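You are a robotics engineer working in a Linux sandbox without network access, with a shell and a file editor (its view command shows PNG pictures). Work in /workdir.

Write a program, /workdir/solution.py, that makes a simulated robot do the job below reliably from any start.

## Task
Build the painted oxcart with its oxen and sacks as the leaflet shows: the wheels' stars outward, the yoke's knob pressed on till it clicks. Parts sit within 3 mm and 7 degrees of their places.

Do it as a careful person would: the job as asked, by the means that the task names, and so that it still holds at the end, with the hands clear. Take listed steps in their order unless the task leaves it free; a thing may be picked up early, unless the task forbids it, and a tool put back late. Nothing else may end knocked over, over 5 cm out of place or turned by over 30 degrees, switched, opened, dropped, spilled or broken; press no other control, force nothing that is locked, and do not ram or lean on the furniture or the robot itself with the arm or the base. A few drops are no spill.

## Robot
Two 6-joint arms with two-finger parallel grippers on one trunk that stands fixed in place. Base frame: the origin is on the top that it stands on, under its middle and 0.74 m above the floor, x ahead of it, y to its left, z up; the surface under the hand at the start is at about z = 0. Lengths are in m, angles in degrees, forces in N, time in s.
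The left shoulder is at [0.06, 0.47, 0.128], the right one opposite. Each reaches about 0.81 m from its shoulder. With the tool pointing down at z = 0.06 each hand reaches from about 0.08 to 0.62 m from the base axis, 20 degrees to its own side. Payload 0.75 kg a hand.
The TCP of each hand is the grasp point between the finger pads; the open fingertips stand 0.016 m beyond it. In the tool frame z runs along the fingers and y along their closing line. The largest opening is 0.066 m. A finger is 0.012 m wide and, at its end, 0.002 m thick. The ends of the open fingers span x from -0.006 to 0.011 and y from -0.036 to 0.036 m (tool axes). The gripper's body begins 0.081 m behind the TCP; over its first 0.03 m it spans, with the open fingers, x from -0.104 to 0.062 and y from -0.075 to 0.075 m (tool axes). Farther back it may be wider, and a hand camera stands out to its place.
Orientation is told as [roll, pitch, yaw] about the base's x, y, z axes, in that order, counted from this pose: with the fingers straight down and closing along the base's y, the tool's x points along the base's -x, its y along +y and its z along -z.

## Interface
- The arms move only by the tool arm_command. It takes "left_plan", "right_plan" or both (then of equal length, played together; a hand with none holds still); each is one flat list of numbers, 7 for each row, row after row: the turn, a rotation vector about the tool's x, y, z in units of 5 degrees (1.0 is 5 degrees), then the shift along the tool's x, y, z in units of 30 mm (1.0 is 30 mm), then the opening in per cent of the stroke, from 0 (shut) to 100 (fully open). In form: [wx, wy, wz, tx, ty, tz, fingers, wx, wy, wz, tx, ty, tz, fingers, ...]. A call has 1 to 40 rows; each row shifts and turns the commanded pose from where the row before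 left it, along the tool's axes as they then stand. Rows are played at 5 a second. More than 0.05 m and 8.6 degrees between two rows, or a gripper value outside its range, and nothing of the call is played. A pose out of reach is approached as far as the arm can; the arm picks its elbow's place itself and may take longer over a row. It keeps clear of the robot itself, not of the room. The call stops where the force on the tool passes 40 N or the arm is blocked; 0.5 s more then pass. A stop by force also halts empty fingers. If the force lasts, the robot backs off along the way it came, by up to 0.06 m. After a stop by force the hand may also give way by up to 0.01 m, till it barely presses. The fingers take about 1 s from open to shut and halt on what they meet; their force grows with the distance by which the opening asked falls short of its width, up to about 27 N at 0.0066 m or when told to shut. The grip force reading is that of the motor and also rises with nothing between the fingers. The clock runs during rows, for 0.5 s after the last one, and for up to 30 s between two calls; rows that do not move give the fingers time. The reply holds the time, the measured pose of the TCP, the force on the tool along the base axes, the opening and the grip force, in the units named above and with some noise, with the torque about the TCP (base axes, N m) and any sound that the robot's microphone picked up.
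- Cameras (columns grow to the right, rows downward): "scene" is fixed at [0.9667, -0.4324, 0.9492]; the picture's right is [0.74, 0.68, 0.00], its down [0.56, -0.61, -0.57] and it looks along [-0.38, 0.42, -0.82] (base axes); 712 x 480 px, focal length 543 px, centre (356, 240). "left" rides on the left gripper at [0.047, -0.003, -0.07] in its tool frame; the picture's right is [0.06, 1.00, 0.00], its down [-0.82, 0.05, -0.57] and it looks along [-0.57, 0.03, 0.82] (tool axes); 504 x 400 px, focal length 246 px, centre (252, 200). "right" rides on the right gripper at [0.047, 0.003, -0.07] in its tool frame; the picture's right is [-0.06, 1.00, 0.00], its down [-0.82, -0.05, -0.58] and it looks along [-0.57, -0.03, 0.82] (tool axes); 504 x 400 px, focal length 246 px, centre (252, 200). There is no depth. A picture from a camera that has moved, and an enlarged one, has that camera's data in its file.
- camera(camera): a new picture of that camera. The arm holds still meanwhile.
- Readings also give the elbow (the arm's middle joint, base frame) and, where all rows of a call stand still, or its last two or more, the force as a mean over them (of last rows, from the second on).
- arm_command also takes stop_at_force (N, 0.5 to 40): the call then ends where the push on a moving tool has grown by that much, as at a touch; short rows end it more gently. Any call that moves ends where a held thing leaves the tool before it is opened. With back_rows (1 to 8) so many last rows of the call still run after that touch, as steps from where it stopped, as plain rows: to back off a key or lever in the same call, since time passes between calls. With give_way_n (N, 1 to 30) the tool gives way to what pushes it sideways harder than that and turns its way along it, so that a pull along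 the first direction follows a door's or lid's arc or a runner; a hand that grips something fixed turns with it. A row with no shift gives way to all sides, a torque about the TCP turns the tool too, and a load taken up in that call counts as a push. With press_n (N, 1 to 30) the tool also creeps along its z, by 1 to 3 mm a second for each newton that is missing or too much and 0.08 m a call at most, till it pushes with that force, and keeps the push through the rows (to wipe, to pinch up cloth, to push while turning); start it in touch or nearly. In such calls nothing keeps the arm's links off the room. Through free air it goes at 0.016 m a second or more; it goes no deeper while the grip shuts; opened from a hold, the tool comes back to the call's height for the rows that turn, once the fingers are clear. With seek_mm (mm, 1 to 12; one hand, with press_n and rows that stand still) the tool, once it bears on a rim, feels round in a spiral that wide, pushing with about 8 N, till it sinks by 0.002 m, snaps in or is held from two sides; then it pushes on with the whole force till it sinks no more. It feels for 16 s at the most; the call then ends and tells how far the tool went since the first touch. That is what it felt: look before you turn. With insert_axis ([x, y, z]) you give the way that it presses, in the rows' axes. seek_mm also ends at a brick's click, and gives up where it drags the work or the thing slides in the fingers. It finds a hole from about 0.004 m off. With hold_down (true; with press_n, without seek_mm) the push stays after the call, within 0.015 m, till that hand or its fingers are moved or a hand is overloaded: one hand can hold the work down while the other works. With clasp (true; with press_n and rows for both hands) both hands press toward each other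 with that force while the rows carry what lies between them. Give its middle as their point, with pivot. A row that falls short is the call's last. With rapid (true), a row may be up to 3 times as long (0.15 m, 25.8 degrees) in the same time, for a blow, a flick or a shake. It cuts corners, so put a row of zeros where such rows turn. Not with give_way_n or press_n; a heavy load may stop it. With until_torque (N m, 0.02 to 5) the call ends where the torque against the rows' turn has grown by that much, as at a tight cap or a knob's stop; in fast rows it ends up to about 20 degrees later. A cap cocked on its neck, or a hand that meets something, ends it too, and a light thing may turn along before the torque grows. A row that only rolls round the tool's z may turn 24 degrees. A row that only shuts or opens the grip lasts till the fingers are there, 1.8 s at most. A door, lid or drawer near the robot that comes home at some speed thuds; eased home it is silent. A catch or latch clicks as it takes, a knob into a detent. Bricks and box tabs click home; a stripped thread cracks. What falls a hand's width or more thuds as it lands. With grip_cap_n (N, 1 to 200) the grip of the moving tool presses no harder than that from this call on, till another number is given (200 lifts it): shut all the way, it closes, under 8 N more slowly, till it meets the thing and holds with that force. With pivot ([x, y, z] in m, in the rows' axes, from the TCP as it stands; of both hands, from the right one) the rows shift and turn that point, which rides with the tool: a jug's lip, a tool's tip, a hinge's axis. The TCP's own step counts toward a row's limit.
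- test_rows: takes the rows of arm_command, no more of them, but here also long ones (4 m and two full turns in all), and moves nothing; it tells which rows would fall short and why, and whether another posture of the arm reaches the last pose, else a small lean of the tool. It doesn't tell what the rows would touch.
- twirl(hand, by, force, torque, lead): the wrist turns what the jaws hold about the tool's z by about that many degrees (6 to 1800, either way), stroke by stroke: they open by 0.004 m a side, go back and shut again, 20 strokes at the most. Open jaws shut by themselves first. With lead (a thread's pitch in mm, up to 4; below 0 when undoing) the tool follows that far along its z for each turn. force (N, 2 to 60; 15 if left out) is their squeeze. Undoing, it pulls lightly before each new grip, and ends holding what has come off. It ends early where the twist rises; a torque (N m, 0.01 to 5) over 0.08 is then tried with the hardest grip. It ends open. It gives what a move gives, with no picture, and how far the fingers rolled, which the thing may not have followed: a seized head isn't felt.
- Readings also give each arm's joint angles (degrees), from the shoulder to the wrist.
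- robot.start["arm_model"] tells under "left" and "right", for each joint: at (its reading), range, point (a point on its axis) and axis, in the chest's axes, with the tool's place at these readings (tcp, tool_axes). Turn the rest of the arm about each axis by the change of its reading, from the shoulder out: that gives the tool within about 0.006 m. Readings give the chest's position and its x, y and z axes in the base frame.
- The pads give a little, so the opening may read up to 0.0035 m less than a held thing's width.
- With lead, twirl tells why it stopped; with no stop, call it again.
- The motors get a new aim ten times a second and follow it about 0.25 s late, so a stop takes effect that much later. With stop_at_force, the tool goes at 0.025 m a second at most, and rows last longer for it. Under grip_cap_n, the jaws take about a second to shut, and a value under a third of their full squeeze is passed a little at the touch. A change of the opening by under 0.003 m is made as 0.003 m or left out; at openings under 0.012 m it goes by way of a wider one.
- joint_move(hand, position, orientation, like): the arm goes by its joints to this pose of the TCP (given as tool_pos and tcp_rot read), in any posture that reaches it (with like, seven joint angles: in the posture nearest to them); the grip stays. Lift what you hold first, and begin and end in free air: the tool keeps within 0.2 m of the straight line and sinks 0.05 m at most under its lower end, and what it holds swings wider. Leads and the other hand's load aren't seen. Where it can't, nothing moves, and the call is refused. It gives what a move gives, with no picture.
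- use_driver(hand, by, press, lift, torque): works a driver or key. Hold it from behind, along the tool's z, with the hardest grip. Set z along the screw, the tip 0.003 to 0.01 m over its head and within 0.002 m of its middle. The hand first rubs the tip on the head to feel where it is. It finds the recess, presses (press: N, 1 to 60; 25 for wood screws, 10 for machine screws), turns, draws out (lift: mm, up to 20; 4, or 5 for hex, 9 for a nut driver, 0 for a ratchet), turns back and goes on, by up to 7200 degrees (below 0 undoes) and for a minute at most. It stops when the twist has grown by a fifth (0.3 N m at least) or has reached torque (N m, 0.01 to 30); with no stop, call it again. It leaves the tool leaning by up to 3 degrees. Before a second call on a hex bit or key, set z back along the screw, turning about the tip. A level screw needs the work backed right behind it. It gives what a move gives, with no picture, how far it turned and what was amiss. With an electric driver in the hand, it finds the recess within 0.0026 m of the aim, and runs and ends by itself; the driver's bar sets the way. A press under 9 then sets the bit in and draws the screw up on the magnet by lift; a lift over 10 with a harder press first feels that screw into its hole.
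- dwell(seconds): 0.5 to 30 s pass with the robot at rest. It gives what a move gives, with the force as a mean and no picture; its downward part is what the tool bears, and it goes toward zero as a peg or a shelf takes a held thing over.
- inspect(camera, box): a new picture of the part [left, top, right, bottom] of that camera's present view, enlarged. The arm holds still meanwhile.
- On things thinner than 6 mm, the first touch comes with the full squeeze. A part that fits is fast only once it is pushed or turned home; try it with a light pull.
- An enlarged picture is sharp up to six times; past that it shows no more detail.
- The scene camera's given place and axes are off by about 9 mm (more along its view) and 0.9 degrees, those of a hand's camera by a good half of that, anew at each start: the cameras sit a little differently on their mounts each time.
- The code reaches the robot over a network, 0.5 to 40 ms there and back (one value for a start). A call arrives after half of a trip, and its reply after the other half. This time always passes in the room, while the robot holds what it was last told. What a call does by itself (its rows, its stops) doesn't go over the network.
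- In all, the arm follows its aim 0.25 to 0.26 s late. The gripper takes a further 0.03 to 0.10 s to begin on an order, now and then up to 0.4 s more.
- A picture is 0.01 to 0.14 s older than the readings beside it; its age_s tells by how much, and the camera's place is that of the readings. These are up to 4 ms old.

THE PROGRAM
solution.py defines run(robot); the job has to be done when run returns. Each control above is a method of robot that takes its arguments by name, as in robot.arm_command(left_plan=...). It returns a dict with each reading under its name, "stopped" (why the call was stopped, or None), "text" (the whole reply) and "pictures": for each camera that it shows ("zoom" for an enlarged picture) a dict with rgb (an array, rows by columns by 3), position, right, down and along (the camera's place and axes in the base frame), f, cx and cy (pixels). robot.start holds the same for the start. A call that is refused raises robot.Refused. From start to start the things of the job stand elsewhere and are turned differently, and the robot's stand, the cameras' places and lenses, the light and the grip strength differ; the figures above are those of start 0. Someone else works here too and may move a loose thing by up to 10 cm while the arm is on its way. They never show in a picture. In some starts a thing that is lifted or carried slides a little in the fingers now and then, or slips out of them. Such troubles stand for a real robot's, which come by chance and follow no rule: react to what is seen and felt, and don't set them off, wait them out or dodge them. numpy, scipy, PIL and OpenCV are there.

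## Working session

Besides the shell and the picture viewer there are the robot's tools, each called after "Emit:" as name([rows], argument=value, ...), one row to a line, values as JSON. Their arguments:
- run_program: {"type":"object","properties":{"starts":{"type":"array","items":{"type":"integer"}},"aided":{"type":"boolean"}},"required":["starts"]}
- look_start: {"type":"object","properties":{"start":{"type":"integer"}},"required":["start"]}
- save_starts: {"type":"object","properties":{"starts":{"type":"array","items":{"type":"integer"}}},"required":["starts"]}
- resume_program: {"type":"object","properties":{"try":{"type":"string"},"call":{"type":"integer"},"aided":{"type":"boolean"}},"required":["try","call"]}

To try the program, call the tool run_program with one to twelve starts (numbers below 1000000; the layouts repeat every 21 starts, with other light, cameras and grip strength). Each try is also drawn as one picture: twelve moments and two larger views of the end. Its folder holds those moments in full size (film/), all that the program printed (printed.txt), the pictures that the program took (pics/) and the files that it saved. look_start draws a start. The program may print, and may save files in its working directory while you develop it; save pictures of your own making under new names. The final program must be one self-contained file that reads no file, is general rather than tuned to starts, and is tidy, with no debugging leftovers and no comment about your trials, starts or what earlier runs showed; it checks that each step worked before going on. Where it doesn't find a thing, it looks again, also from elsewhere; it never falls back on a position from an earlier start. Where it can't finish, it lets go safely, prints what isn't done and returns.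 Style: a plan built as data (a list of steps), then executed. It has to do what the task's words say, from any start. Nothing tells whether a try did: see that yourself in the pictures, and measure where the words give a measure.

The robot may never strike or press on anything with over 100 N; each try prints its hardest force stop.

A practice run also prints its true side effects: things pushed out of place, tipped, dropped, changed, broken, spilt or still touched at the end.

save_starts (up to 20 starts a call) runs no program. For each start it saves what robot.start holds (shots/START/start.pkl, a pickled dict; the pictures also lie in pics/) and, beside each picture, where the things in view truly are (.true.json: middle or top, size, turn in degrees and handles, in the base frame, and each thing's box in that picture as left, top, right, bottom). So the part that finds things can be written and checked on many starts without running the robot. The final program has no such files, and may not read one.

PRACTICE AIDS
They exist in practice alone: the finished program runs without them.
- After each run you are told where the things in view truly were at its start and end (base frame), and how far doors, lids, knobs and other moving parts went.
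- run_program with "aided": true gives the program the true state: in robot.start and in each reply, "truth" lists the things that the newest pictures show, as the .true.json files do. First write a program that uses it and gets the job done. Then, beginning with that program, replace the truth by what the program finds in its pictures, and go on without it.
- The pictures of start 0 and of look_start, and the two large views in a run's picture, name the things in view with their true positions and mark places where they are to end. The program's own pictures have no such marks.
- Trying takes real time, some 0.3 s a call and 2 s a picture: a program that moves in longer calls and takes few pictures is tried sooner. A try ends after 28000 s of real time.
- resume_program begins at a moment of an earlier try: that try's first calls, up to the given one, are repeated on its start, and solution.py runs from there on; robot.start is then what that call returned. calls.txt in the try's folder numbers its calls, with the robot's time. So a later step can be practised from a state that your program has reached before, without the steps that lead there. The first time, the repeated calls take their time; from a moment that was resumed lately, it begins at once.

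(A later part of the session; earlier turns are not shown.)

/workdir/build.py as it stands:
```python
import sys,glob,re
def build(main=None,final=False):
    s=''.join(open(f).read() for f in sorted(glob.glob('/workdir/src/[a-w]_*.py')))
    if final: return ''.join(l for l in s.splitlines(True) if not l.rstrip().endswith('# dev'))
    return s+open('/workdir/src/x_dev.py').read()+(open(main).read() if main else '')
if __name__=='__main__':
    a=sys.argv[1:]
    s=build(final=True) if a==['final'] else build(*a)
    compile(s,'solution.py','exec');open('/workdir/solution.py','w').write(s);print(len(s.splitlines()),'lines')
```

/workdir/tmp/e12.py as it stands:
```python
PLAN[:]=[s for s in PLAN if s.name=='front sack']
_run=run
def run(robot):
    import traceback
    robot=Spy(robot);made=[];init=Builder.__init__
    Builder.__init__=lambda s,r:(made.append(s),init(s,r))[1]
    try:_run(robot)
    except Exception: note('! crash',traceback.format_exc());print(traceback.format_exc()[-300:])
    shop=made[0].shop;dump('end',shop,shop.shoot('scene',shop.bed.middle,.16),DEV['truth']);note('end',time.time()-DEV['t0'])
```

```bash
cd /workdir && cat src/i_move.py
```

```text
# ---------------------------------------------------------------- choosing the next move

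# A move takes a part in one stance and gives it up in another: where a step says, or to the move of the other hand.
Move = namedtuple("Move", "cost arm part grip width pick put step receiver", defaults=(None,) * 8)
Push = namedtuple("Push", "cost arm body stance point by", defaults=(None,) * 5)
DETOUR, HANDOVER = 3.0, 6.0
FIRM_RESTS = {"linchpin": (1,), "stake": (1,), "side": (1,), "gate": (1,), "knob": (0, 1)}
# What can be slid with the shut fingertips: the middle and the radius of its footing, and the points (mm)
# to push it at, each with the way to push and the ways that the fingers should point.
Slide = namedtuple("Slide", "middle radius touches")
Touch = namedtuple("Touch", "point way pointing", defaults=([-EZ],))
SLIDES = {
    "leaflet": Slide(-0.08 * EX, 0.2, [
        *(Touch((-14, y, 28), -EX) for y in range(-180, 181, 45)),
        *(Touch((x, s * 212, -30 - 1.7 * x), unit([ahead, -s, 0]), [-1.1 * EX, -0.62 * s * EY])
          for x in (-65, -90, -105) for s in BOTH for ahead in (0, 0.25))]),
    "bed": Slide(-0.015 * EX, 0.128, [
        *(Touch((x, s * 88, 10), -s * EY) for x in (-142, -75, -15, 60, 140) for s in BOTH),
        *(Touch((AXLE_X + e * 6, s * 72, AXLE_Z - 11), -e * EX) for e in BOTH for s in BOTH),
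        *(Touch((-6, s * 30, 78), -EX) for s in BOTH), Touch((POLE_PIN_X - 5, 0, 94), EX)]),
    **{hand + " tray": Slide(np.array([0.085, -0.035 * s, 0]), 0.12, [Touch((105, -y * s, 19), s * EY) for y in (3.4, 63.4)])
       for hand, s in SIDE.items()}}


def cheapest(moves):
    return min([Move(np.inf), *moves], key=lambda move: move.cost)


def slid(body, point, by):
    """Where a body ends when a fingertip carries this point of it along."""
    slide, place = SLIDES[body.kind], body.pose
    for _ in range(5):
        middle, lever = carry(place, slide.middle), place[:3, :3] @ (point - slide.middle) * [1, 1, 0]
        turn = np.cross(lever, by / 5) / (slide.radius ** 2 + lever @ lever)
        place = pose(middle + by / 5 - np.cross(turn, lever), rot(turn)) @ pose(-middle) @ place
    return place


def few_best(found, count):
    return sorted(found, key=lambda number: found[number].cost)[:count]


def few_of_each_hold(found, tools):
    holds = defaultdict(list)
    for number in few_best(found, None):
        holds[tuple(carry(tools[number], PINCH).round(4))].append(number)
    return [number for numbers in holds.values() for number in numbers[:16:4]]


def well_apart(a, b):
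    """Whether two hands could work at these tool poses without meeting."""
    gaps = norm(carry_all(a, PINCH - np.outer((0, 0.09, 0.2), EZ)) - carry_all(b, PINCH - np.outer((0, 0.09, 0.2), EZ)))
    return (gaps > (0.018, 0.115, 0.22)).all(-1)


class Planner:
    """Works out which arm takes which part by which grip, and how to change grip where no one grip will do."""

    def __init__(self, shop):
        self.shop, self.arms = shop, list(shop.arms.values())
        # Tool poses that the present step has been tried from, and its detours; other ways come to be preferred.
        self.tried, self.detours = [], 0

    def lead_of(self, step):
        return self.shop.bed.pose[:3, :3] @ step.way * -(step.depth + step.lead)

    def staleness(self, tool):
        return 3 * sum(np.exp(-np.sum(((tool - other)[:3] / [0.8, 0.8, 0.8, 0.03]) ** 2)) for other in self.tried)

    def options(self, part, grips, places, gaps, lead, askew=()):
        """For each arm, its stances for the part at these places, with one of these gaps between part and open jaws."""
        (tools, widths, costs), others = grips, self.shop.around(part)
        bodies, found = others + [Body(part.kind, places[0])], {arm: {} for arm in self.arms}
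        slack = 2.5 * MM * any(arm.held is part and len(tools) == 1 for arm in self.arms)
        for arm, gap in itertools.product(self.arms, gaps):
            openings = np.minimum(widths + 2 * gap, STROKE)
            reachable = stances(arm, places, tools, openings, lead, bodies, askew, slack)
            if not reachable:
                continue
            numbers, standing_at = list(reachable), np.array([stance.tool for stance in reachable.values()])
            shut = [room_for(shift_all(standing_at, lead * share), widths[numbers], others, 2) for share in np.linspace(0, 1, 5)]
            half_shut = room_for(standing_at, (widths + openings)[numbers] / 2, others, 2)
            for (n, stance), room in zip(reachable.items(), np.min([*shut, half_shut], 0)):
                if room + slack > -1.5 * MM:
                    cost = stance.cost + costs[n] + self.staleness(stance.tool) + (max(3 * MM - room, 0) / (2 * MM)) ** 2
                    found[arm][n] = cheapest([stance._replace(cost=cost), found[arm].get(n, Move(np.inf))])
        return found

    def picks(self, part, place):
        gap, askew = PICK_GAP, [(turn, 0) for turn in (-10, 10, -20, 20) if part.kind in OXEN]
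        if part.kind == "wheel" and place[2, 2] < -0.7:
            gap, askew = 1.5 * PICK_GAP, [(0, s * lean) for s in BOTH for lean in (15, 22, 30)]
        if part.kind in OXEN and place[2, 2] > 0.9:
            return self.options(part, grips_for(part.kind), landings(part.kind, place), [2 * PICK_GAP], LIFT * EZ, askew)
        return self.options(part, grips_for(part.kind), twins(part.kind, place), [gap], LIFT * EZ, askew)

    def puts(self, part, grips, step):
        places = landings(part.kind, self.shop.bed.pose @ step.place, np.sign(step.place[1, 3] * step.depth))
        gaps = RELEASE_GAP * np.array([1] if part.kind not in OXEN else [1, 2, 3.3] if step.depth else [3.3])
        return self.options(part, grips, places, gaps, self.lead_of(step))

    def beginnings(self, part):
        """The grips that a part can be taken by, with their stances; of a held part, the one that it is in."""
        for arm in self.arms:
            if arm.held is part:
                grips = inv(part.local)[None], np.array([arm.width + MM]), np.zeros(1)
                return grips, {arm: {0: Stance(0, None, 0, None)}}
        return grips_for(part.kind), self.picks(part, part.pose)

    @staticmethod
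    def paired(part, grips, picks, puts, step):
        return cheapest(Move(picks[arm][n].cost + puts[arm][n].cost - grips[2][n], arm, part, grips[0][n], grips[1][n],
                             picks[arm][n], puts[arm][n], step) for arm in picks for n in picks[arm].keys() & puts[arm].keys())

    def free_places(self, part, keep_clear):
        """Poses in which the part would rest firmly, well away from everything else."""
        spots = np.array(list(itertools.product(np.arange(0.3, 0.6, 0.03), np.arange(-0.45, 0.5, 0.025), [0.03])))
        others, places = self.shop.around(part) + keep_clear, []
        for rest, turn in rest_rotations(part.kind, 20):
            if rest not in FIRM_RESTS.get(part.kind, (0,)):
                continue
            bottom = (part.shape.points @ turn[2]).min()
            foot = np.unique((part.shape.skin(6 * MM) @ turn.T / 0.01 * [1, 1, 0]).round(), axis=0)
            foot = np.unique((foot[:, None] + box(-1, 1, -1, 1, 0, 0)).reshape(-1, 3), axis=0) * 0.01 + spots[:, None]
            levels = floor_height(foot, self.shop.floors)
            foot[..., 2] = levels + 3 * MM
            room = clearance(np.array([foot + EZ * z for z in (0, 0.02, 0.045, 0.07)]), others, 2 * MM).min((0, 2))
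            places += [pose((*spot[:2], level.max() - bottom), turn)
                       for spot, level, free in zip(spots, levels, room) if free > MM and np.ptp(level) < MM]
        return np.array(places).reshape(-1, 4, 4)

    def by_way_of_table(self, part, grips, picks, puts=None):
        """The move to a free place from which the part can be taken on to one of the puts, or just out of the way."""
        bed = self.shop.bed.pose
        places = self.free_places(part, [] if puts else [Body("work space", bed)])
        turns, drop = twins(part.kind, pose(), 12), (2.5 if part.carrier else 1) * MM * (part.shape.radius < 0.04)

        def least(tools, options):
            return np.min([np.full(len(places), np.inf)] + [
                strain(arm, places[:, None] @ (turns @ tools[n])).min(1) + found[n].cost
                for arm, found in options.items() for n in few_best(found, 30)], 0)

        middles, crowding = carry_all(places, part.shape.middle[None])[:, 0], np.zeros(len(places))
        for other in self.shop.loose_parts() if not puts else []:
            crowding += 3 * np.exp(-(norm(middles - other.middle) / (0.05 + part.shape.radius)) ** 4)
        bounds = crowding + least(grips[0], picks) + (least(grips_for(part.kind)[0], puts) if puts else 0)
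        best = Move(np.inf)
        for k in np.argsort(bounds)[:150:3]:
            if bounds[k] + 1 >= best.cost:
                break
            stop = Step("a free place", part.kind, inv(bed) @ shifted(places[k], EZ * drop), -EZ, 0, 25 * MM)
            move = self.paired(part, grips, picks, self.puts(part, grips, stop), stop)
            if move.arm and puts:
                onward = self.paired(part, grips_for(part.kind), self.picks(part, places[k]), puts, None)
                move = move._replace(cost=move.cost + onward.cost)
            best = cheapest([best, move._replace(cost=move.cost + crowding[k])])
        return best._replace(cost=best.cost + DETOUR)

    def by_way_of_other_hand(self, part, grips, picks, puts):
        """The move that passes the part to the other hand, which sets it in or passes it back in a better grip."""
        (tools, widths, costs), turns = grips_for(part.kind), twins(part.kind, pose(), 8)
        attitudes = Rotation.random(600, random_state=len(self.tried)).as_matrix()
        meetings = np.array([pose((0.44, 0, 0.28), attitude) for attitude in attitudes])
        aloft, moves = pose(EZ), []
        for giver in [arm for arm in picks if picks[arm]]:
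            taker, onward = self.shop.other(giver), np.full(len(tools), np.inf)
            for n in few_best(puts[giver], 20):
                beside = well_apart(turns[:, None] @ tools[n], tools).any(0) & (widths == widths[n])
                onward[beside] = np.minimum(onward, puts[giver][n].cost + costs + HANDOVER + 2)[beside]
            for n, stance in puts[taker].items():
                onward[n] = min(onward[n], stance.cost)
            numbers = np.repeat(np.flatnonzero(np.isfinite(onward)), len(turns))
            seconds = np.tile(turns, (len(numbers) // len(turns), 1, 1)) @ tools[numbers]
            openings = np.minimum(widths[numbers] + 2 * PICK_GAP, STROKE)
            for n in few_of_each_hold(picks[giver], grips[0]):
                grip, width = grips[0][n], grips[1][n]
                opening = min(width + 2 * RELEASE_GAP, STROKE)
                hand = [Body(kind, aloft @ grip @ pose(EY * side * opening / 2)) for kind, side in GRIPPER]
                rows = np.flatnonzero(well_apart(grip, seconds))
                rows = rows[np.argsort(onward[numbers[rows]], kind="stable")[:1200]]
                room = np.min([room_for(aloft @ seconds[rows] @ pose(-EZ * back), openings[rows], hand, 3)
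                               for back in (0, 0.025, 0.07)], 0)
                rows, room = rows[room > 3 * MM][:300], room[room > 3 * MM][:300]
                if not len(rows):
                    continue
                totals = (strain(giver, meetings @ grip)[:, None] + strain(taker, meetings[:, None] @ seconds[rows])
                          + onward[numbers[rows]] + (np.maximum(10 * MM - room, 0) / (4 * MM)) ** 2)
                for m in np.argsort(totals.min(1))[:30]:
                    k = rows[totals[m].argmin()]
                    both = meetings[m] @ np.array([grip, seconds[k]])
                    if room_for(both, STROKE, self.shop.around(part), 4, 0.04).min() > 0.025:
                        give, take = (Stance(0, tool, wide, -1.7 * tool[:3, 2]) for tool, wide in zip(both, (opening, openings[k])))
                        moves.append(Move(picks[giver][n].cost + totals[m].min() + HANDOVER, giver, part, grip, width,
                                          picks[giver][n], give, None, Move(0, taker, part, seconds[k], widths[numbers[k]], take)))
                        break
        return cheapest(moves)

    def in_the_way(self, step):
        """The part that is in a hand, or else those that lie where the step's part has to pass."""
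        goal, lead = self.shop.bed.pose @ step.place, self.lead_of(step)
        sweep = [Body(step.kind, shifted(goal, lead * share + EZ)) for share in np.linspace(0, 1, 6)]
        return [arm.held for arm in self.arms if arm.held] or [
            part for part in self.shop.loose_parts()
            if clearance(carry(part.pose, part.shape.skin(5 * MM)) + EZ, sweep, 6 * MM).min() < 5 * MM]

    def clear_lane(self):
        """The move that takes away a part lying close beside the bed, so that the bed can slide."""
        bed = self.shop.bed
        return cheapest(self.set_aside(part) for part in self.shop.loose_parts()
                        if bed.shape.clearance(carry(inv(bed.pose) @ part.pose, part.shape.points), 0.03).min() < 0.025)

    def nearer_arm(self, part):
        return min(self.arms, key=lambda arm: norm(arm.shoulder - part.middle))

    def parts_for(self, steps):
        """The parts to choose from for the first step, so that the later ones are left parts on their side."""
        parts = [part for part in self.shop.loose_parts() if part.kind == steps[0].kind]
        goals = [(self.shop.bed.pose @ step.place)[:3, 3] for step in steps if step.kind == steps[0].kind]
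        order = min(itertools.permutations(parts), key=lambda order: sum(
            norm(goal - self.nearer_arm(part).shoulder) ** 8 for goal, part in zip(goals, order)))
        return self.in_the_way(steps[0])[:1] or [part for part in parts if self.nearer_arm(part) is self.nearer_arm(order[0])]

    def set_aside(self, part, resting=None):
        """The move toward laying the part down in a free place, which the resting arm is not to do."""
        grips, picks = self.beginnings(part)
        move = self.by_way_of_table(part, grips, {arm: picks[arm] for arm in picks if arm is not resting})
        if move.arm:
            return move
        places = self.free_places(part, [Body("work space", self.shop.bed.pose)])
        puts = self.options(part, grips_for(part.kind), places[::1 + len(places) // 30], [RELEASE_GAP], LIFT * EZ)
        return self.by_way_of_other_hand(part, grips, picks, {**puts, resting: {}})

    def next_move(self, step, parts):
        if parts[0].kind != step.kind:
            return self.set_aside(parts[0])
        choices = [(part, *self.beginnings(part)) for part in parts]
        neighbours = [part for part in self.shop.loose_parts() if part not in parts]
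        if neighbours and not any(any(picks.values()) for _, _, picks in choices):
            return self.set_aside(min(neighbours, key=lambda part: norm(part.middle - parts[0].middle) - part.shape.radius))
        best = cheapest(self.paired(part, grips, picks, self.puts(part, grips, step), step) for part, grips, picks in choices)
        for detour, price in ((self.by_way_of_table, DETOUR), (self.by_way_of_other_hand, HANDOVER)):
            for part, grips, picks in choices:
                if best.cost > price + 3:
                    move = detour(part, grips, picks, self.puts(part, grips_for(part.kind), step))
                    best = cheapest([best, move._replace(cost=move.cost + self.detours)])
        if not best.arm:
            best = self.set_aside(parts[0], self.shop.other(self.easiest_put(step, parts[0]).arm))
        return best if best.arm else self.set_aside(parts[0])

    def easiest_put(self, step, part):
        """The easiest way to set the part in from above, whatever its grip."""
        puts, goal = self.puts(part, grips_for(part.kind), step), Body(part.kind, step.place, self.shop.bed)
        nearest = self.nearer_arm(goal)
        out_of_reach = Move(20 + 100 * max(norm(goal.middle - nearest.shoulder) - 0.6, 0), nearest)
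        return cheapest([out_of_reach] + [Move(max(2, stance.cost) + HANDOVER * (arm is not self.nearer_arm(part)), arm)
                                          for arm in puts for stance in puts[arm].values() if stance.tool[2, 2] < -0.33])

    def next_press(self, part):
        """The move that lays a flat of the fingers on top of the part, as level as the arm allows."""
        above = carry(part.pose, EZ * (part.shape.points[:, 2].max() + 3 * MM))
        ways = list(itertools.product(FLATS, (0, -5, 5, -10, 10), range(0, 360, 5)))
        tools = np.array([pose(above, rot(EZ * heading * DEG) @ rot(EY * slope * DEG) @ DOWN) @ inv(flat)
                          for (flat, _), slope, heading in ways])
        openings = np.array([opening for (_, opening), _, _ in ways])
        return cheapest(Move(stance.cost + (ways[n][1] / 7) ** 2 + self.staleness(stance.tool), arm, part, ways[n][0][0], pick=stance)
                        for arm in self.arms
                        for n, stance in stances(arm, pose()[None], tools, openings, LIFT * EZ, self.shop.around(part)).items())

    def next_push(self, body, trouble):
        """The push that lessens trouble() the most, if one is worth it."""
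        things, now, best = self.shop.things, body.pose, Push(trouble() - 1)
        standing_by = [other for other in things if body not in other.chain()]
        hull = np.vstack([carry(inv(now) @ other.pose, other.shape.skin(0.012)) for other in self.shop.around(*standing_by)])
        hull[:, 2] = np.maximum(hull[:, 2], 8 * MM)
        # The leaflet may be brushed as long as it hasn't gone far back.
        leeway = 0.011 if self.shop.leaflet_shift()[:, 0].min() > -0.035 else 0.007

        def squeeze(place):
            """Grows as the body comes near other things."""
            room = np.array([other.shape.clearance(carry(inv(other.pose) @ place, hull), 0.012).min() for other in standing_by])
            return np.sum(((0.012 - room) / [leeway if other is self.shop.leaflet else 0.005 for other in standing_by]) ** 4)

        at_first = squeeze(now)
        for point, way, pointing in SLIDES[body.kind].touches:
            point, way = np.array(point) * MM, now[:3, :3] @ way
            tools = inv(now) @ pointing_at(carry(now, point) - way * 0.013, TIP, (0, 90, 180, 270))
            tools = tools[(tools[:, :3, 2] @ np.transpose(pointing) > 0.25).all(1)]
            found = {arm: list(stances(arm, now[None], tools, np.zeros(len(tools)), way * 0.02, things).values()) for arm in self.arms}
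            for distance in (0.012, 0.025, 0.033, 0.04, 0.05, 0.06, 0.075, 0.09):
                after = slid(body, point, way * distance)
                tighter = max(squeeze(after) - at_first, 0)
                if tighter > 4 or gap_between(now, after)[1] > 14 * DEG:
                    break
                body.pose = after
                cost = trouble() + 15 * distance + tighter
                for arm in [arm for arm in found if found[arm] and cost < best.cost]:
                    ends = np.array([shifted(stance.tool, way * distance) for stance in found[arm]])
                    costs = cost + 0.2 * (strain(arm, ends) + [stance.cost for stance in found[arm]])
                    costs[(room_for(ends, 0, things, 2) < MM) | ~links_clear(arm, ends, things)] = np.inf
                    best = cheapest([best, Push(costs.min(), arm, body, found[arm][costs.argmin()], point, way * distance)])
                body.pose = now
        return best if best.arm else None
```

```bash
cd /workdir && cat src/h_shop.py; cat tmp/t3a.txt
```

```text
# ---------------------------------------------------------------- what stands where

ON_TABLE = spread(0.01, 0.01, 10, 30, 30, 0.01)
FREE = spread(4, 4, 6, 5, 5, 2)
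PANELS = ("side", "gate")
RACKED = ("wheel", "stake", *PANELS)
SNUG = ("linchpin", "stake", "yoke", *PANELS)
LOOSE_KINDS = ("white ox", "black ox", "yoke", "sack", "sack", "linchpin", "linchpin", "knob")


class Workshop:
    """The arms, the cameras and a model of the things on the table, kept true by looking."""

    def __init__(self, robot):
        self.robot, shots = robot, robot.start["pictures"]
        self.arms = {hand: Arm(robot, hand) for hand in SIDE}
        self.scene = Frame(camera_pose(shots["scene"]))
        self.views = {hand: Picture(shots[hand], arm.eye) for hand, arm in self.arms.items()}
        self.views["scene"] = Picture(shots["scene"], self.scene)
        self.bed, self.leaflet, self.floors, self.things, self.lost = Body("bed"), Body("leaflet"), [], [], []
        self.homes, self.false_finds = {}, []

    def around(self, *without):
        return [body for body in self.things if body not in without]

    def in_sight(self, *without):
        return self.around(*without) + [body for arm in self.arms.values() for body in arm.bodies]

    def loose_parts(self):
        return [body for body in self.things if KINDS[body.kind].holds and body.carrier is None]

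    def other(self, arm):
        return self.arms[OTHER[arm.hand]]

    def leaflet_shift(self):
        """How far the leaflet's foot and middle are from where they stood."""
        spots = [0 * EX, -0.125 * EX]
        return carry(self.leaflet.pose, spots) - carry(self.homes[self.leaflet], spots)

    def shoot(self, camera, centre=None, radius=None):
        """A new picture: the whole view, or enlarged round a point."""
        view = self.views[camera]
        if centre is None:
            return Picture(self.robot.camera(camera=camera)["pictures"][camera], view.eye)
        pixel, depth = view.project(centre)
        half = view.size / 2 * np.clip(2 * radius * view.f / max(depth, 0.02) / view.size[1], 1 / 6, 0.9)
        pixel = np.clip(pixel, half + 0.01, view.size - half - 0.01)
        reply = self.robot.inspect(camera=camera, box=np.r_[pixel - half, pixel + half].tolist())
        return Picture(reply["pictures"]["zoom"], view.eye)

    # -- getting about

    def go(self, arm, q, gain):
        arm.follow(route(arm, q, self.around(arm.held) + self.other(arm).bodies), gain)
        distance, angle = gap_between(arm.tool.pose, arm.tool_at(q))
        if distance > 0.012 or angle > 3 * DEG: note("! journey miss", distance / MM, angle / DEG, (arm.q - q) / DEG, arm.bias / DEG)  # dev
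        if distance > 0.025 or angle > 6 * DEG:
            arm.start_afresh()
            raise Trouble(f"the {arm.hand} arm didn't get where it was sent")

    def travel(self, arm, tool):
        if not self.other(arm).held:
            self.park(self.other(arm))
        self.go(arm, arm.path_through([tool])[0], 0.3)

    def park(self, *arms):
        for arm in arms:
            rest = np.array([15 * SIDE[arm.hand], -25, 5, 0, 105, 0]) * DEG
            if norm(arm.q - rest) > 10 * DEG:
                self.go(arm, rest, 0)

    # -- finding

    def spot(self, body, camera, whole, spots=None):
        """Look closely where the body may be; returns how sure the best find is, and its pose."""
        others, best = self.in_sight(body), (0.0, None)
        for place in spots or likely_spots(whole, body, others, 5):
            pictures = [self.shoot(name, place, 1.6 * body.shape.radius) for name in dict.fromkeys((camera, "scene"))]
            quality, found = identify(pictures, body, place, others, self.floors)
            quality *= (0.6 if camera == "scene" else 0.8) ** sum(
                kind == body.kind and norm(place - middle) < 0.015 + body.shape.radius / 2 for kind, middle in self.false_finds)
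            best = max(best, (quality, found), key=lambda find: find[0])
            if best[0] > 0.55:
                break
        note("spot", body.kind, camera, round(best[0], 2))  # dev
        return best

    def find_fixture(self, body, whole, near):
        spots = [spot for spot in likely_spots(whole, body, self.in_sight(body), 4) if norm(spot - near) < 0.25]
        quality, place = self.spot(body, "scene", whole, [near, *spots])
        if quality < 0.1:
            raise Trouble(f"the {body.kind} isn't to be seen")
        body.pose = flat_pose(*place[:2, 3], 0, yaw_of(place))
        self.things = self.around(body) + [body]
        fit([(whole, body)], {body: ON_TABLE}, self.in_sight(), (20, 12, 8, 5))
        return body

    def survey(self):
        """Find the bed, the trays and all parts, and set the scene camera right by them."""
        self.things, self.floors, self.lost, whole = [], [], [], self.shoot("scene")
        camera = {self.scene: spread(0.7, 0.7, 0.7, 10, 10, 10)}
        centre = self.find_fixture(self.bed, whole, np.r_[TABLE.mean(0), 0.05]).pose[:3, 3]
        fit([(whole, self.bed)], {self.bed: ON_TABLE, **camera}, self.in_sight(), (15, 10, 6, 4))
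        full = [self.find_fixture(Body(f"full {hand} tray"), whole, centre + [0, 0.3 * side, 0.05]) for hand, side in SIDE.items()]
        fit(self.sights([whole], self.things), {**dict.fromkeys(self.things, ON_TABLE), **camera}, self.in_sight(), (15, 10, 6, 4))
        trays = [Body(hand + " tray", tray.pose) for hand, tray in zip(SIDE, full)]
        racked = [Body(kind, place, tray) for side, tray in zip(SIDE.values(), trays) for kind, place in racked_parts(-side)]
        self.floors, self.things = [self.bed, *trays], [self.bed, *trays, *racked]
        floors = dict.fromkeys(self.floors, ON_TABLE)
        sights = self.sights([self.shoot("scene", body.middle, 0.8 * body.shape.radius) for body in self.floors], self.things)
        fit(sights, {**floors, **camera}, self.in_sight(), (12, 8, 5, 3, 2, 1))
        for part in racked:
            part.ride_on(None)
        self.find_fixture(self.leaflet, whole, centre + [-0.33, 0, 0.135])
        self.follow_fixtures()

    def regain(self, part, place):
        part.pose = place
        self.lost.remove(part)
        self.things.append(part)

    def seek_lost(self, camera):
        whole, found = self.shoot(camera), []
        for part in list(self.lost):
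            quality, place = self.spot(part, camera, whole)
            if quality > (0.22 if camera == "scene" else 0.33):
                self.regain(part, place)
                found.append(part)
        for part in sorted(found, key=lambda part: part.middle[1]):
            self.confirm(part)

    def confirm(self, part, *guesses):
        """Check a find from a second side; it may turn out to lie otherwise, or not to be there."""
        for arm in sorted(self.arms.values(), key=lambda arm: norm(arm.shoulder - part.middle)):
            if not arm.held and self.view(arm, part.middle, 0.17 + part.shape.radius):
                break
        else:
            return
        self.look(arm)
        pictures, tries = [self.shoot(camera, part.middle, 1.6 * part.shape.radius) for camera in (arm.hand, "scene")], []
        for place in (part.pose, *guesses, identify(pictures, part, part.middle, self.in_sight(part), self.floors)[1]):
            if place is not None:
                part.pose = place
                result = fit(self.sights(pictures, [part]), {part: FREE}, self.in_sight(), (6, 4, 2.5, 1.5))
                tries.append((result.merit(part), result.share([part], arm.eye), part.pose))
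        note("confirmed", part.kind, np.array([t[:2] for t in tries]).ravel())  # dev
        part.pose = max(tries, key=lambda t: t[0])[2]
        if max(t[1] for t in tries) < (0.5 if part.kind in ("linchpin", "knob") else 0.22):
            self.lose(part)

    def search(self):
        """Look for the lost parts in the seats they were at, from above, and with the hands' cameras all over the table."""
        self.follow_fixtures()
        for part, step in itertools.product(list(self.lost), PLAN):
            last, seat = part.pose, self.bed.pose @ step.place
            if part in self.lost and part.kind == step.kind and gap_between(last, seat)[0] < step.depth + 0.012:
                self.regain(part, seat)
                self.confirm(part, last)
        if self.lost:
            self.park(*self.arms.values())
            self.seek_lost("scene")
        for (x, y), arm in itertools.product(((0.45, 0.36), (0.48, 0.14), (0.6, 0.34), (0.45, 0.52), (0.34, 0.12)), self.arms.values()):
            if self.lost and not arm.held and self.view(arm, np.array([x, y * SIDE[arm.hand], 0.02]), 0.3):
                self.look(arm)
                self.seek_lost(arm.hand)

    def lose(self, part):
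        note("! lost", part.kind)  # dev
        for arm in self.arms.values():
            arm.held = None if arm.held is part else arm.held
        part.ride_on(None)
        self.things.remove(part)
        self.lost.append(part)
        self.false_finds.append((part.kind, part.middle))

    def missing(self, part, picture):
        """Whether a picture that should show the part doesn't."""
        trial = Body(part.kind, part.pose)
        agreeing, expected = fit([(picture, trial)], {trial: FREE}, self.in_sight(part), (4, 2)).count([trial])
        return agreeing < (0.3 * expected - 3 if part.carrier is None else 0.2 * expected - 6)

    def follow_fixtures(self):
        """Find the bed, the trays and the leaflet anew; returns a picture of each."""
        fixtures = (*self.floors, self.leaflet)
        pictures = [self.overview(body) for body in fixtures]
        for body, picture in zip(fixtures, pictures):
            if not self.track(body, picture):
                self.park(*self.arms.values())
                if not self.track(body, self.overview(body)):
                    self.track(self.find_fixture(body, self.shoot("scene"), body.middle), self.overview(body))
        return pictures

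    def review(self):
        """Check that everything still stands where it is thought to, and look for what doesn't."""
        pictures, count = self.follow_fixtures(), len(self.lost)
        for part in [body for body in self.things if KINDS[body.kind].holds and body.carrier in (None, self.bed)]:
            showing = [picture for picture in pictures if picture.shows(picture.project(part.middle)[0], 20)]
            if all(self.missing(part, picture) for picture in showing):
                if self.missing(part, self.shoot("scene", part.middle, 1.3 * part.shape.radius)):
                    self.lose(part)
        if len(self.lost) > count:
            self.search()

    # -- measuring

    @staticmethod
    def sights(pictures, bodies):
        return [(picture, body) for picture in pictures for body in bodies if picture.may_show(body)]

    def mount_camera(self, arm):
        """Measure how the hand's camera sits by the fingers' outlines."""
        sights = []
        for opening in (0.014, 0.036, STROKE):
            arm.grip(opening)
            picture = self.shoot(arm.hand)
            sights += [(picture, Body(finger.kind, finger.local, arm.tool)) for finger in arm.fingers]
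        given, tries = arm.eye.local, []
        for ahead in (0, -10 * MM, 10 * MM):
            arm.eye.local = given @ pose(ahead * EZ)
            result = fit(sights, {arm.eye: spread(0.4, 0.4, 0.4, 8, 8, 8)}, [], (8, 6, 4, 3, 2, 1, 0.6))
            tries.append((result.share([finger for _, finger in sights]), arm.eye.local))
        arm.eye.local = max(tries, key=lambda t: t[0])[1]
        note("mount", arm.hand, max(t[0] for t in tries), arm.eye.local[:3, 3] / MM)  # dev

    def overview(self, floor):
        return self.shoot("scene", floor.middle, 0.75 * floor.shape.radius)

    def track(self, floor, picture):
        """Follow the bed, a tray or the leaflet if it has slid a little; returns whether it was seen."""
        believed, tries = floor.pose, []
        for reaches in ((3, 2, 1), (12, 8, 5, 3, 2, 1), (28, 20, 12, 8, 5, 3, 2, 1)):
            floor.pose = believed
            tries.append((fit([(picture, floor)], {floor: ON_TABLE}, self.in_sight(), reaches).share([floor]), floor.pose))
            if tries[-1][0] > (0.85 if floor is self.leaflet else 0.7):
                break
        share, floor.pose = max(tries, key=lambda t: t[0])
        if len(tries) > 1: note("track", floor.kind, np.array([t[0] for t in tries]), twist_between(believed, floor.pose)[2:5] / TWIST_UNITS[2:5])  # dev
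        return share > 0.42

    def seen_at(self, tray, point):
        """Where a new picture shows this point of a tray, which may have been tipped."""
        trial = Body(tray.kind, tray.pose)
        fit([(self.overview(tray), trial)], {trial: spread(2, 2, 1, 2, 2, 6)}, self.in_sight(tray), (12, 8, 5, 3, 1.5))
        return carry(trial.pose @ inv(tray.pose), point)

    def look(self, arm, part=None, doubt=FREE):
        """Measure the tool, the bed and a part together, from the hand's camera and the scene camera."""
        floor = min(self.floors, key=lambda body: norm(body.middle - carry(arm.eye.pose, 0.1 * EZ)))
        pictures = [self.overview(floor), self.shoot(arm.hand)]
        if part:
            cameras = ("scene", arm.hand) if part.shape.radius < 0.04 else ("scene",)
            pictures += [self.shoot(camera, part.middle, part.shape.radius + 0.012) for camera in cameras]
        if not self.track(floor, pictures[0]):
            raise Trouble(f"the {floor.kind} has been moved")
        loose = {arm.tool: arm.expect(), **dict.fromkeys(self.floors, spread(0.01, 0.01, 0.3, 1, 1, 0.01))}
        marks = [body for body in self.around(part) if body in self.floors or body.carrier is self.bed and body.kind in SNUG]
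        if np.trace(loose[arm.tool][:3, :3]) > (2.5 * DEG) ** 2:
            self.get_bearings(arm, pictures[1], loose[arm.tool])
        reach = max(4, 2.5 * np.sqrt(np.diag(loose[arm.tool]) @ [0.02, 0.02, 0.02, 1, 1, 1]) / MM)
        sights = self.sights(pictures, marks) + self.sights(pictures[::2], arm.fingers)
        if part:
            sights, loose[part], before = sights + self.sights(pictures, [part]), doubt, part.local
        result = fit(sights, loose, self.in_sight(), [r for r in (14, 9, 6, 4, 2.5, 1.5, 0.8) if r <= reach])
        if part:
            slipped = part is arm.held and np.dot(mismatch(part.kind, before, part.local), (1, 0.02)) > 1.5 * MM
            if slipped or min(result.credit(part, eye) for eye in (arm.eye, self.scene)) < 0.7:
                self.catch_up(arm, part, pictures, Frame(before, part.carrier).pose)
                result = fit(sights, loose, self.in_sight(), (1.5, 0.8))
            part.local = nearest_twin(part.kind, part.local, before)
        show(self, arm, pictures, marks, [part] if part else [], result)  # dev
        if result.share(marks + [part], arm.eye) > 0.3:
            arm.learn(result.covariance[arm.tool])
        arm.tool.pose = arm.tool_at(arm.q)
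        return result

    def catch_up(self, arm, part, pictures, before):
        """Choose between a part that has stayed, one that was followed, and one that has turned or slid farther."""
        pivot = arm.tool.pose @ pose(PINCH) if part is arm.held else pose(part.middle, rot(EX * np.pi / 2))
        changes = [pose(rotation=rot(EY * angle * DEG)) for angle in (0, 12, -12, 26, -26, 45, -45, 70, -70, 180)]
        changes += [pose(8 * MM * s * axis) for s in BOTH for axis in (EX, EZ)]
        tries = []
        for part.pose in [before, part.pose] + [pivot @ change @ inv(pivot) @ before for change in changes]:
            reaches = (7, 4, 2.5, 1.5) if len(tries) > 1 else (1.5, 1.5)
            result = fit(self.sights(pictures, [part]), {part: spread(6, 6, 6, 5, 5, 5)}, self.in_sight(), reaches)
            head_start = (0.15 * result.count([part])[0] + 10 - min(result.merit(part), 0)) * max(1 - len(tries) / 2, 0)
            tries.append((result.merit(part) + head_start, part.pose))
        note("catch up", np.array([t[0] for t in tries]).round())  # dev
        part.pose = max(tries, key=lambda t: t[0])[1]

    def get_bearings(self, arm, picture, doubt):
        """Bring a tool that may be degrees off roughly in line with its camera's picture."""
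        believed, axes, tries = arm.tool.pose, arm.eye.pose[:3, :2], []
        marks = [body for body in self.things if body.kind != "leaflet"]
        for turn in itertools.product((0, -4, 4), repeat=2):
            arm.tool.pose = nudged(believed, np.r_[axes @ turn * DEG, 0, 0, 0])
            result = fit(self.sights([picture], marks), {arm.tool: doubt}, self.in_sight(), (20, 14, 9, 6, 3))
            tries.append((result.share(marks), arm.tool.pose))
            if tries[-1][0] > 0.55:
                break
        note("bearings", np.array([t[0] for t in tries]))  # dev
        arm.tool.pose = max(tries, key=lambda t: t[0])[1]

    def view(self, arm, point, distance=0.2, choice=0):
        """Carry the hand's camera to where it sees the point; choice 0 is the easiest place and 1 the hardest."""
        tools = viewpoints(arm, point, distance, self.things)
        if len(tools):
            self.park(self.other(arm))
            arm.opening = STROKE
            self.travel(arm, tools[int(choice * (len(tools) - 1))])
        return len(tools) > 0

    def calibrate(self, arm):
        """Learn the arm's errors from looks at its tray and at the bed."""
        tray = next(body for body in self.floors if body.kind.startswith(arm.hand))
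        deck = carry(self.bed.pose, np.array([AXLE_X, 0, DECK_TOP]) * MM)
        racks = carry(tray.pose, [0.05, -0.03 * SIDE[arm.hand], 0.06])
        stops = ((racks, 0.24, 0), (deck, 0.2, 0), (racks, 0.2, 0.3), (deck, 0.16, 0.3), (deck, 0.16, 0.6))
        for number, (point, distance, choice) in enumerate(stops):
            seen = self.view(arm, point, distance, choice)
            if number == 0:
                self.mount_camera(arm)
            if seen:
                try:
                    self.look(arm)
                except Trouble:
                    self.review()

    def prepare(self):
        for arm in self.arms.values():
            arm.glide(shifted(arm.tool.pose, EZ * max(0.0, 0.31 - arm.tool.pose[2, 3])), 0.03, 0)
            self.park(arm)
        self.survey()
        for arm in self.arms.values():
            self.calibrate(arm)
        self.review()
        self.homes = {body: body.pose for body in (*self.floors, self.leaflet)}
        self.lost += [Body(kind, pose()) for kind in LOOSE_KINDS]
        self.search()
```

```bash
cd /workdir && cat src/g_plan.py; sleep 100; cat tmp/t3a.txt
```

```text
# ---------------------------------------------------------------- planning grips and ways

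PICK_GAP, RELEASE_GAP, STAND_OFF, LIFT = 7 * MM, 4 * MM, 45 * MM, 35 * MM
LONGEST_SPAN, BASE_RADIUS = 0.596, 0.135
PALM_ENDS = np.array([[0, -75, -88], [0, 75, -88], [-104, 0, -115], [60, 0, -80]]) * MM
SIGHT = unit([-0.45, 0, 0.9])
# Ways to raise the arm for a journey: degrees at the shoulder, and at the elbow to draw the hand in as well.
RAISES = ((0, 0), (3, 0), (8, 8), (7, 0), (18, 16), (15, 0), (25, 0), (38, 0))

# A stance is where a tool stands, how wide its jaws are open and the way that it can come and leave by.
Stance = namedtuple("Stance", "cost tool opening way_out")


@lru_cache(maxsize=None)
def gripper_cloud():
    """Points on the gripper, closer together near the tips; how each moves with the jaws; the margin it needs."""
    rows = []
    for kind, side in GRIPPER:
        points = SHAPES[kind].skin(2 * MM if side else 6 * MM)
        away = points - PINCH - 25 * MM * EZ
        cells = (8 * np.c_[unit(away), np.log(norm(away))]).round()
        points = points[np.unique(cells, axis=0, return_index=True)[1]]
        rows.append(np.c_[points, np.full(len(points), side / 2)])
    rows = np.random.default_rng(0).permutation(np.vstack(rows))
    return rows[:, :3], np.outer(rows[:, 3], EY), 0.04 * norm(rows[:, :3] - PINCH)


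def carry_all(poses, points):
    return points @ np.swapaxes(poses[..., :3, :3], -1, -2) + poses[..., None, :3, 3]


def shift_all(poses, by):
    poses = poses.copy()
    poses[..., :3, 3] += by
    return poses


def room_for(tools, openings, bodies, every=1, far=0.016):
    """How far the gripper stays clear of everything at each of these poses."""
    points, slides, margins = (v[::every] for v in gripper_cloud())
    points = carry_all(tools, points + np.multiply.outer(openings, slides))
    return (clearance(points, bodies, far) - margins).min(-1)


def links_clear(arm, tools, bodies):
    """Whether upper arm and forearm keep off everything with the tool at each of these poses."""
    q, shoulder = arm.joints(tools)[0] + arm.offsets[:6], arm.shoulder + arm.offsets[9:12]
    pitch = q[:, 1] + UPPER_BEND
    elbow = shoulder + UPPER_ARM * np.c_[np.sin(pitch) * np.cos(q[:, 0]), np.sin(pitch) * np.sin(q[:, 0]), np.cos(pitch)]
    points = np.r_[np.linspace(shoulder, elbow, 9)[3:], np.linspace(elbow, tools[:, :3, 3] - WRIST * tools[:, :3, 2], 9)]
    return clearance(points, bodies, 0.05).min(0) > 0.04


def strain(arm, tools, slack=0.0):
    """How awkward each tool pose is for the arm; endless where it is out of reach."""
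    q, span = arm.joints(tools)
    cost = ((np.maximum(span - 0.53, 0) / 0.035) ** 3 + (np.maximum(35 * DEG - q[..., 4], 0) / 0.2) ** 2
            + 0.25 * q[..., 3] ** 2 + 0.08 * q[..., 5] ** 2 + 0.8 * (1 + tools[..., 2, 2])
            + (np.maximum(tools[..., 2, :3] @ SIGHT + 0.3, 0) / 0.35) ** 2)
    clear_of_base = norm((carry_all(tools, PALM_ENDS) - arm.shoulder)[..., :2]).min(-1) > BASE_RADIUS
    return np.where(clear_of_base & (span < LONGEST_SPAN + slack) & ((q > JOINT_LOW) & (q < JOINT_HIGH)).all(-1), cost, np.inf)


@lru_cache(maxsize=None)
def grips_for(kind):
    """All ways to pinch a kind of part: tool poses in the part's frame, widths and costs."""
    grips = []
    for hold in KINDS[kind].holds:
        for flip, angle, lean in itertools.product(BOTH, range(0, 360, 10), hold.leans):
            approach = rot(hold.closing * angle * DEG)[abs(hold.closing).argmin()]
            turn = tool_rotation(flip * hold.closing, approach) @ rot(EX * lean * DEG)
            grips.append((pose(np.array(hold.point) * MM - turn @ PINCH, turn), hold.width * MM, hold.cost + abs(lean) / 8))
    tools, widths, costs = map(np.array, zip(*grips))
    points, slides, _ = gripper_cloud()
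    points = carry_all(tools, points + np.multiply.outer(widths, slides))
    fits = SHAPES[kind].clearance(points.reshape(-1, 3), MM).reshape(len(tools), -1).min(1) > -2.5 * MM
    return tools[fits], widths[fits], costs[fits]


def twins(kind, place, count=36):
    """Poses that look the same as the given one; of a round thing, this many."""
    count = KINDS[kind].fold or count
    return place @ np.array([flat_pose(0, 0, 0, 2 * np.pi * k / count) for k in range(count)])


def landings(kind, place, outer_side=0):
    """The poses in which a part may be let go at a place: an ox set on an edge of its base rocks upright.

    Into a pocket, which has an outer side, an ox goes with a corner of that side first, and well clear of the rim.
    """
    if kind not in OXEN:
        return twins(kind, place)
    rolls = -outer_side * np.array([9, 11.5, 14]) if outer_side else (0, -5, 5, -9, 9, -14, 14)
    poses = []
    for roll, pitch in itertools.product(rolls, (3.5, -3.5) if outer_side else (0,)):
        toward = np.sign([pitch, -roll, 0])
        corner, clear = (toward * [41, 14, 0] - 16 * EX) * MM, toward * [3, 3.7, 0] * MM * abs(outer_side)
        poses.append(pose(corner - clear, rot(EY * pitch * DEG) @ rot(EX * roll * DEG)) @ pose(-corner))
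    return place @ np.array(poses)


def stances(arm, places, grips, openings, lead, bodies, askew=(), slack=0.0):
    """The best stance for each grip on a part at any of these places, as {number of the grip: stance}.

    The part is to be moved by lead from there. Where the shutting jaws can turn the part straight, they may
    stand askew: by pairs of a turn about the vertical and a lean (degrees). The margins are cut by slack.
    """
    exact, tools, costs = places[None] @ grips[:, None] @ pose(PINCH), [], []
    for turn, lean in ((0, 0), *askew):
        tool = exact.copy()
        tool[..., :3, :3] = rot(EZ * turn * DEG) @ exact[..., :3, :3] @ rot(EX * lean * DEG)
        tools.append(tool @ pose(-PINCH))
        costs.append(0.7 * strain(arm, tools[-1], slack) + 0.3 * strain(arm, shift_all(tools[-1], lead), slack)
                     + (turn ** 2 + lean ** 2) / 250)
    tipping = 40 * (places[:, 2, 2].max() - places[:, 2, 2])
    tools, costs = np.concatenate(tools, 1), np.concatenate(costs + tipping, 1)
    usable = np.isfinite(costs)
    usable[usable] = links_clear(arm, tools[usable], bodies)
    numbers, tools, costs = np.nonzero(usable)[0], tools[usable], costs[usable]
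    for every in (40, 8, 1):
        room = room_for(tools, openings[numbers], bodies, every)
        numbers, tools, costs, room = (v[room + slack > 0.5 * MM] for v in (numbers, tools, costs, room))
    costs = costs + (np.maximum(5 * MM - room, 0) / (3 * MM)) ** 2
    order = np.lexsort((costs, numbers))
    order = order[np.arange(len(order)) - np.searchsorted(numbers[order], numbers[order]) < 2]
    numbers, tools, costs, room = (v[order] for v in (numbers, tools, costs, room))
    found = {}
    for upward in (0.5, 0, 1):
        ways = unit(upward * EZ - (1 - upward) * tools[:, :3, 2])
        passing = np.array([shift_all(tools, ways * STAND_OFF * part) for part in (0.2, 0.45, 0.7, 1)])
        left = room_for(passing, openings[numbers], bodies, 3).min(0)
        narrowing = np.maximum(np.minimum(room, 5 * MM) - left, 0)
        totals = costs + 0.1 * strain(arm, passing[-1], slack) + (narrowing / (2 * MM)) ** 2
        for number, total, tool, way, spare in zip(numbers, totals, tools, ways, left):
            if spare + slack > 0.5 * MM and total < (found[number].cost - 0.1 if number in found else np.inf):
                found[number] = Stance(total, tool, openings[number], way)
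    return found


def joint_line(a, b):
    count = 1 + int(norm((b - a) / [3.2, 3.2, 4.5, 7, 6, 7]) / DEG)
    return np.linspace(a, b, count + 1)[1:]


def route(arm, goal, bodies):
    """Joint angles that lead to the goal's: clear of the things on the way, but with a load low near the table's edge."""
    load = carry(arm.held.local, arm.held.shape.skin(8 * MM)) if arm.held else PINCH[None]
    width = arm.width if arm.held else arm.opening

    def room_along(tools):
        return np.minimum(room_for(tools, width, bodies, 4, 0.035), clearance(carry_all(tools, load), bodies, 0.03).min(1))

    best, least = (np.inf, None), min(0, room_along(arm.tool.pose[None])[0] - MM)
    for raises in sorted(itertools.product(RAISES, repeat=2), key=lambda pair: pair[0][0] + pair[1][0]):
        cost = (raises[0][0] + raises[1][0]) / 30
        if cost >= best[0]:
            break
        high = [q + np.array([0, -min(lift * DEG, max(q[1] - JOINT_LOW[1], 0)), fold * DEG, 0, 0, 0])
                for q, (lift, fold) in zip((arm.q, goal), raises)]
        corners = [arm.q, *high, goal]
        path = np.vstack([joint_line(a, b) for a, b in zip(corners, corners[1:]) if (a != b).any()] or [goal])
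        tools = np.array([arm.tool_at(q) for q in np.vstack([path, (path[1:] + path[:-1]) / 2])])
        room = room_along(tools)
        cost += np.sum((np.maximum(0.025 - room, 0) / 0.015) ** 4)
        if arm.held:
            cost += np.clip((tools[:, 0, 3] - 0.5) / 0.15, 0, 1) ** 2 @ tools[:, 2, 3]
        if cost < best[0] and room.min() > least and links_clear(arm, tools[len(path):], bodies)[2:-2].all():
            best = cost, path
    if best[1] is None:
        raise Trouble(f"the {arm.hand} arm has no clear way")
    return best[1]


def pointing_at(point, ahead, rolls):
    """Tool poses from all sides above that bring a point of the tool's frame to the given one."""
    turns = [rot(EZ * heading * DEG) @ rot(-EY * tilt * DEG) @ DOWN @ rot(EZ * roll * DEG)
             for heading, tilt, roll in itertools.product(range(0, 360, 20), range(5, 70, 12), rolls)]
    return np.array([pose(point - turn @ ahead, turn) for turn in turns])


def viewpoints(arm, point, distance, bodies):
    """Tool poses from which the hand's camera has a clear view of the point, the easiest first."""
    tools = pointing_at(point, SIGHT * distance + arm.eye.local[:3, 3], (0, 180))
    costs = strain(arm, tools) + 3 * (1 + tools[:, 2, :3] @ SIGHT)
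    tools = tools[np.argsort(costs)[:np.isfinite(costs).sum()]]
    tools = tools[links_clear(arm, tools, bodies)]
    lines = point - np.multiply.outer(np.linspace(0.03, distance, 20), tools[:, :3, :3] @ SIGHT)
    return tools[(room_for(tools, STROKE, bodies, 4, 0.045) > 0.03) & (clearance(lines, bodies, MM).min(0) > 0)]
0  H8 sacR0+1> l(-33,-2) b(-75,1) b(4,-33) whiR4+2> lf32 33
```

```bash
cd /workdir && cat tmp/all.sh; cat tmp/t3a.txt; sed -n '/^Step = /,$p' src/c_parts.py; sed -n '/^Hold = /,/^Step = /p' src/c_parts.py
```

```text
cd /workdir; (./py $1 0 1 2 3 4 5 6 7 8 9 > tmp/o1.txt 2>&1 & ./py $1 10 11 12 13 14 15 16 17 19 > tmp/o2.txt 2>&1; wait; cat tmp/o1.txt tmp/o2.txt)
0  H8 sacR0+1> l(-33,-2) b(-75,1) b(4,-33) whiR4+2> lf32 33
5  l(-33,-0) b(-75,7) b(-12,1) gatL3+3 b(-2,-33)whi8@40,2,177 b(-1,25)bla8@41,0,-177 blaL1+0> lf33 82
Step = namedtuple("Step", "name kind place way depth lead")


def standing(name, kind, x, y, z, yaw, depth, lead):
    return Step(name, kind, flat_pose(x * MM, y * MM, z * MM, yaw * DEG), -EZ, depth * MM, lead * MM)


PLAN = [
    *(Step(f"{side} wheel", "wheel", pose(np.array([AXLE_X, s * 59.2, AXLE_Z + 0.8]) * MM, tool_rotation(EZ, s * EY)),
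           -s * EY, 33.6 * MM, 14 * MM) for side, s in SIDE.items()),
    *(standing(f"{side} linchpin", "linchpin", AXLE_X, s * 80, 59, 0, 15, 16) for side, s in SIDE.items()),
    *(standing(f"{end} {side} stake", "stake", AXLE_X + e * 58, s * 40, DECK_TOP, 0, 12, 16)
      for end, e in (("front", 1), ("rear", -1)) for side, s in SIDE.items()),
    *(standing(f"{side} side", "side", AXLE_X, s * 40, DECK_TOP, 0, 53, 16) for side, s in SIDE.items()),
    standing("front gate", "gate", AXLE_X + 58, 0, DECK_TOP, 90, 53, 16),
    standing("rear gate", "gate", AXLE_X - 58, 0, DECK_TOP, 90, 53, 16),
    standing("front sack", "sack", AXLE_X + 27, 0, DECK_TOP, 0, 0, 75),
    standing("rear sack", "sack", AXLE_X - 27, 0, DECK_TOP, 0, 0, 75),
    standing("white ox", "white ox", 86.6, -40, PLATE_TOP + 0.7, 0, 5.5, 25),
    standing("black ox", "black ox", 86.6, 40, PLATE_TOP + 0.7, 0, 5.5, 25),
    standing("yoke", "yoke", POLE_PIN_X, 0, 90, 90, 21, 16),
    standing("knob", "knob", POLE_PIN_X, 0, 102, 0, 9, 16)]
Hold = namedtuple("Hold", "point closing width cost leans", defaults=((0, -5, 5),))
# A kind has a telling paint, a symmetry about its z (0: round), the sides it may rest on, and holds.
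Kind = namedtuple("Kind", "paint fold rests holds", defaults=((),))
UPRIGHT, SLIGHT = (0, 0, -1), (0, -3.5, 3.5)
OXEN = ("white ox", "black ox")
OX_RESTS = (UPRIGHT, (0, 1, -0.1), (0, -1, -0.1))
OX_HOLDS = (Hold((7, 0, 58), EY, 27, 0.5, (0,)), Hold((-15, 0, 56), EY, 27, 0, (0,)), Hold((-36, 0, 54), EY, 27, 1, (0,)),
            Hold((-15, 7, 50), EZ, 41, 1), Hold((-15, -7, 50), EZ, 41, 1))
KINDS = {
    "bed": Kind("red", 1, (UPRIGHT,)), "leaflet": Kind("page", 1, (UPRIGHT,)),
    **{name: Kind("felt", 1, (UPRIGHT,)) for name in SHAPES if name.endswith("tray")},
    "wheel": Kind("black", 0, (UPRIGHT, (0.22, 0, 0.98), (1, 0, 0)),
                  (Hold((34, 0, 0), EZ, 8, 0), Hold((0, 0, 10), EX, 21, 4, (0,)))),
    "linchpin": Kind("yellow", 0, (UPRIGHT, (1, 0, -0.12)),
                     (Hold((0, 0, 21.5), EX, 12, 0, (0,)), Hold((0, 2, 21.5), EX, 12, 2, (0,)))),
    "stake": Kind("green", 4, (UPRIGHT, (1, 0, 0)),
                  (Hold((0, 0, 25), EX, 16, 0), Hold((0, 0, 39), EX, 16, 0.3), Hold((0, 0, 6), EX, 16, 2, (0,)))),
    "side": Kind("red", 2, (UPRIGHT, (0, 1, 0)),
                 (Hold((0, 0, 33), EY, 4.6, 0, SLIGHT), Hold((28, 0, 33), EY, 4.6, 2, SLIGHT),
                  Hold((0, 2.2, 23.4), EZ, 47, 2, (0,)))),
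    "gate": Kind("blue", 2, (UPRIGHT, (0, 1, 0)),
                 (Hold((0, 0, 42), EY, 4.6, 0, SLIGHT), Hold((0, 0, 52), EY, 4.6, 0.7, SLIGHT),
                  Hold((20, 0, 46), EY, 4.6, 2, SLIGHT), Hold((24, 0, 12), EY, 4.6, 2, (0,)),
                  Hold((0, 2.2, 30.2), EZ, 60, 2, (0,)))),
    "sack": Kind("tan", 0, (UPRIGHT, (1, 0, 0)), (Hold((0, 0, 59), EX, 22, 0, (0,)), Hold((0, 0, 28), EX, 47, 0, (0,)))),
    "white ox": Kind("white", 1, OX_RESTS, OX_HOLDS), "black ox": Kind("black", 1, OX_RESTS, OX_HOLDS),
    "yoke": Kind("blue", 2, (UPRIGHT, (0, 1, 0), (0, 0, 1)),
                 (*(Hold((0, 0, 7.5), rot(EZ * turn * DEG) @ EY, 19, abs(turn) / 40) for turn in (0, -20, 20)),
                  Hold((22, 0, 8), EY, 13, 2), Hold((40, 0, 11), EY, 13, 3), Hold((40, 0, 11), EZ, 12, 3))),
    "knob": Kind("crimson", 0, (UPRIGHT, (1, 0, 0), (0, 0, 1)),
                 (Hold((0, 0, 8.5), EX, 15.3, 0, (0,)), Hold((0, 2.5, 8.5), EX, 15.3, 2.5, (0,))))}


def nearest_twin(kind, place, like):
    """Of the poses that look the same as place, the one that is turned most like the other."""
    m, fold = place[:3, :3].T @ like[:3, :3], KINDS[kind].fold
    turn = np.arctan2(m[1, 0] - m[0, 1], m[0, 0] + m[1, 1])
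    return place @ flat_pose(0, 0, 0, turn - wrap(turn * fold) / fold if fold else turn)


def mismatch(kind, a, b):
    """Distance and angle between two poses of a kind of thing."""
    middle = pose(SHAPES[kind].middle)
    return gap_between(nearest_twin(kind, a, b) @ middle, b @ middle)


# ---------------------------------------------------------------- the plan

# Each step sets a kind of part at a place on the bed. The part goes in along way; it meets its seat
# depth mm before it is home, and comes straight from lead mm before that.
Step = namedtuple("Step", "name kind place way depth lead")
```

```bash
cd /workdir && sed "s/^PLAN\[:\].*/PLAN[:]=[s for s in PLAN if s.name in ('front left stake','rear left stake','left side','front sack','white ox')]/" tmp/e12.py > tmp/e13.py && python3 build.py tmp/e13.py && (sh tmp/all.sh tmp/t3.py > tmp/t3all.txt 2>&1 &)
```

```text
2491 lines
```

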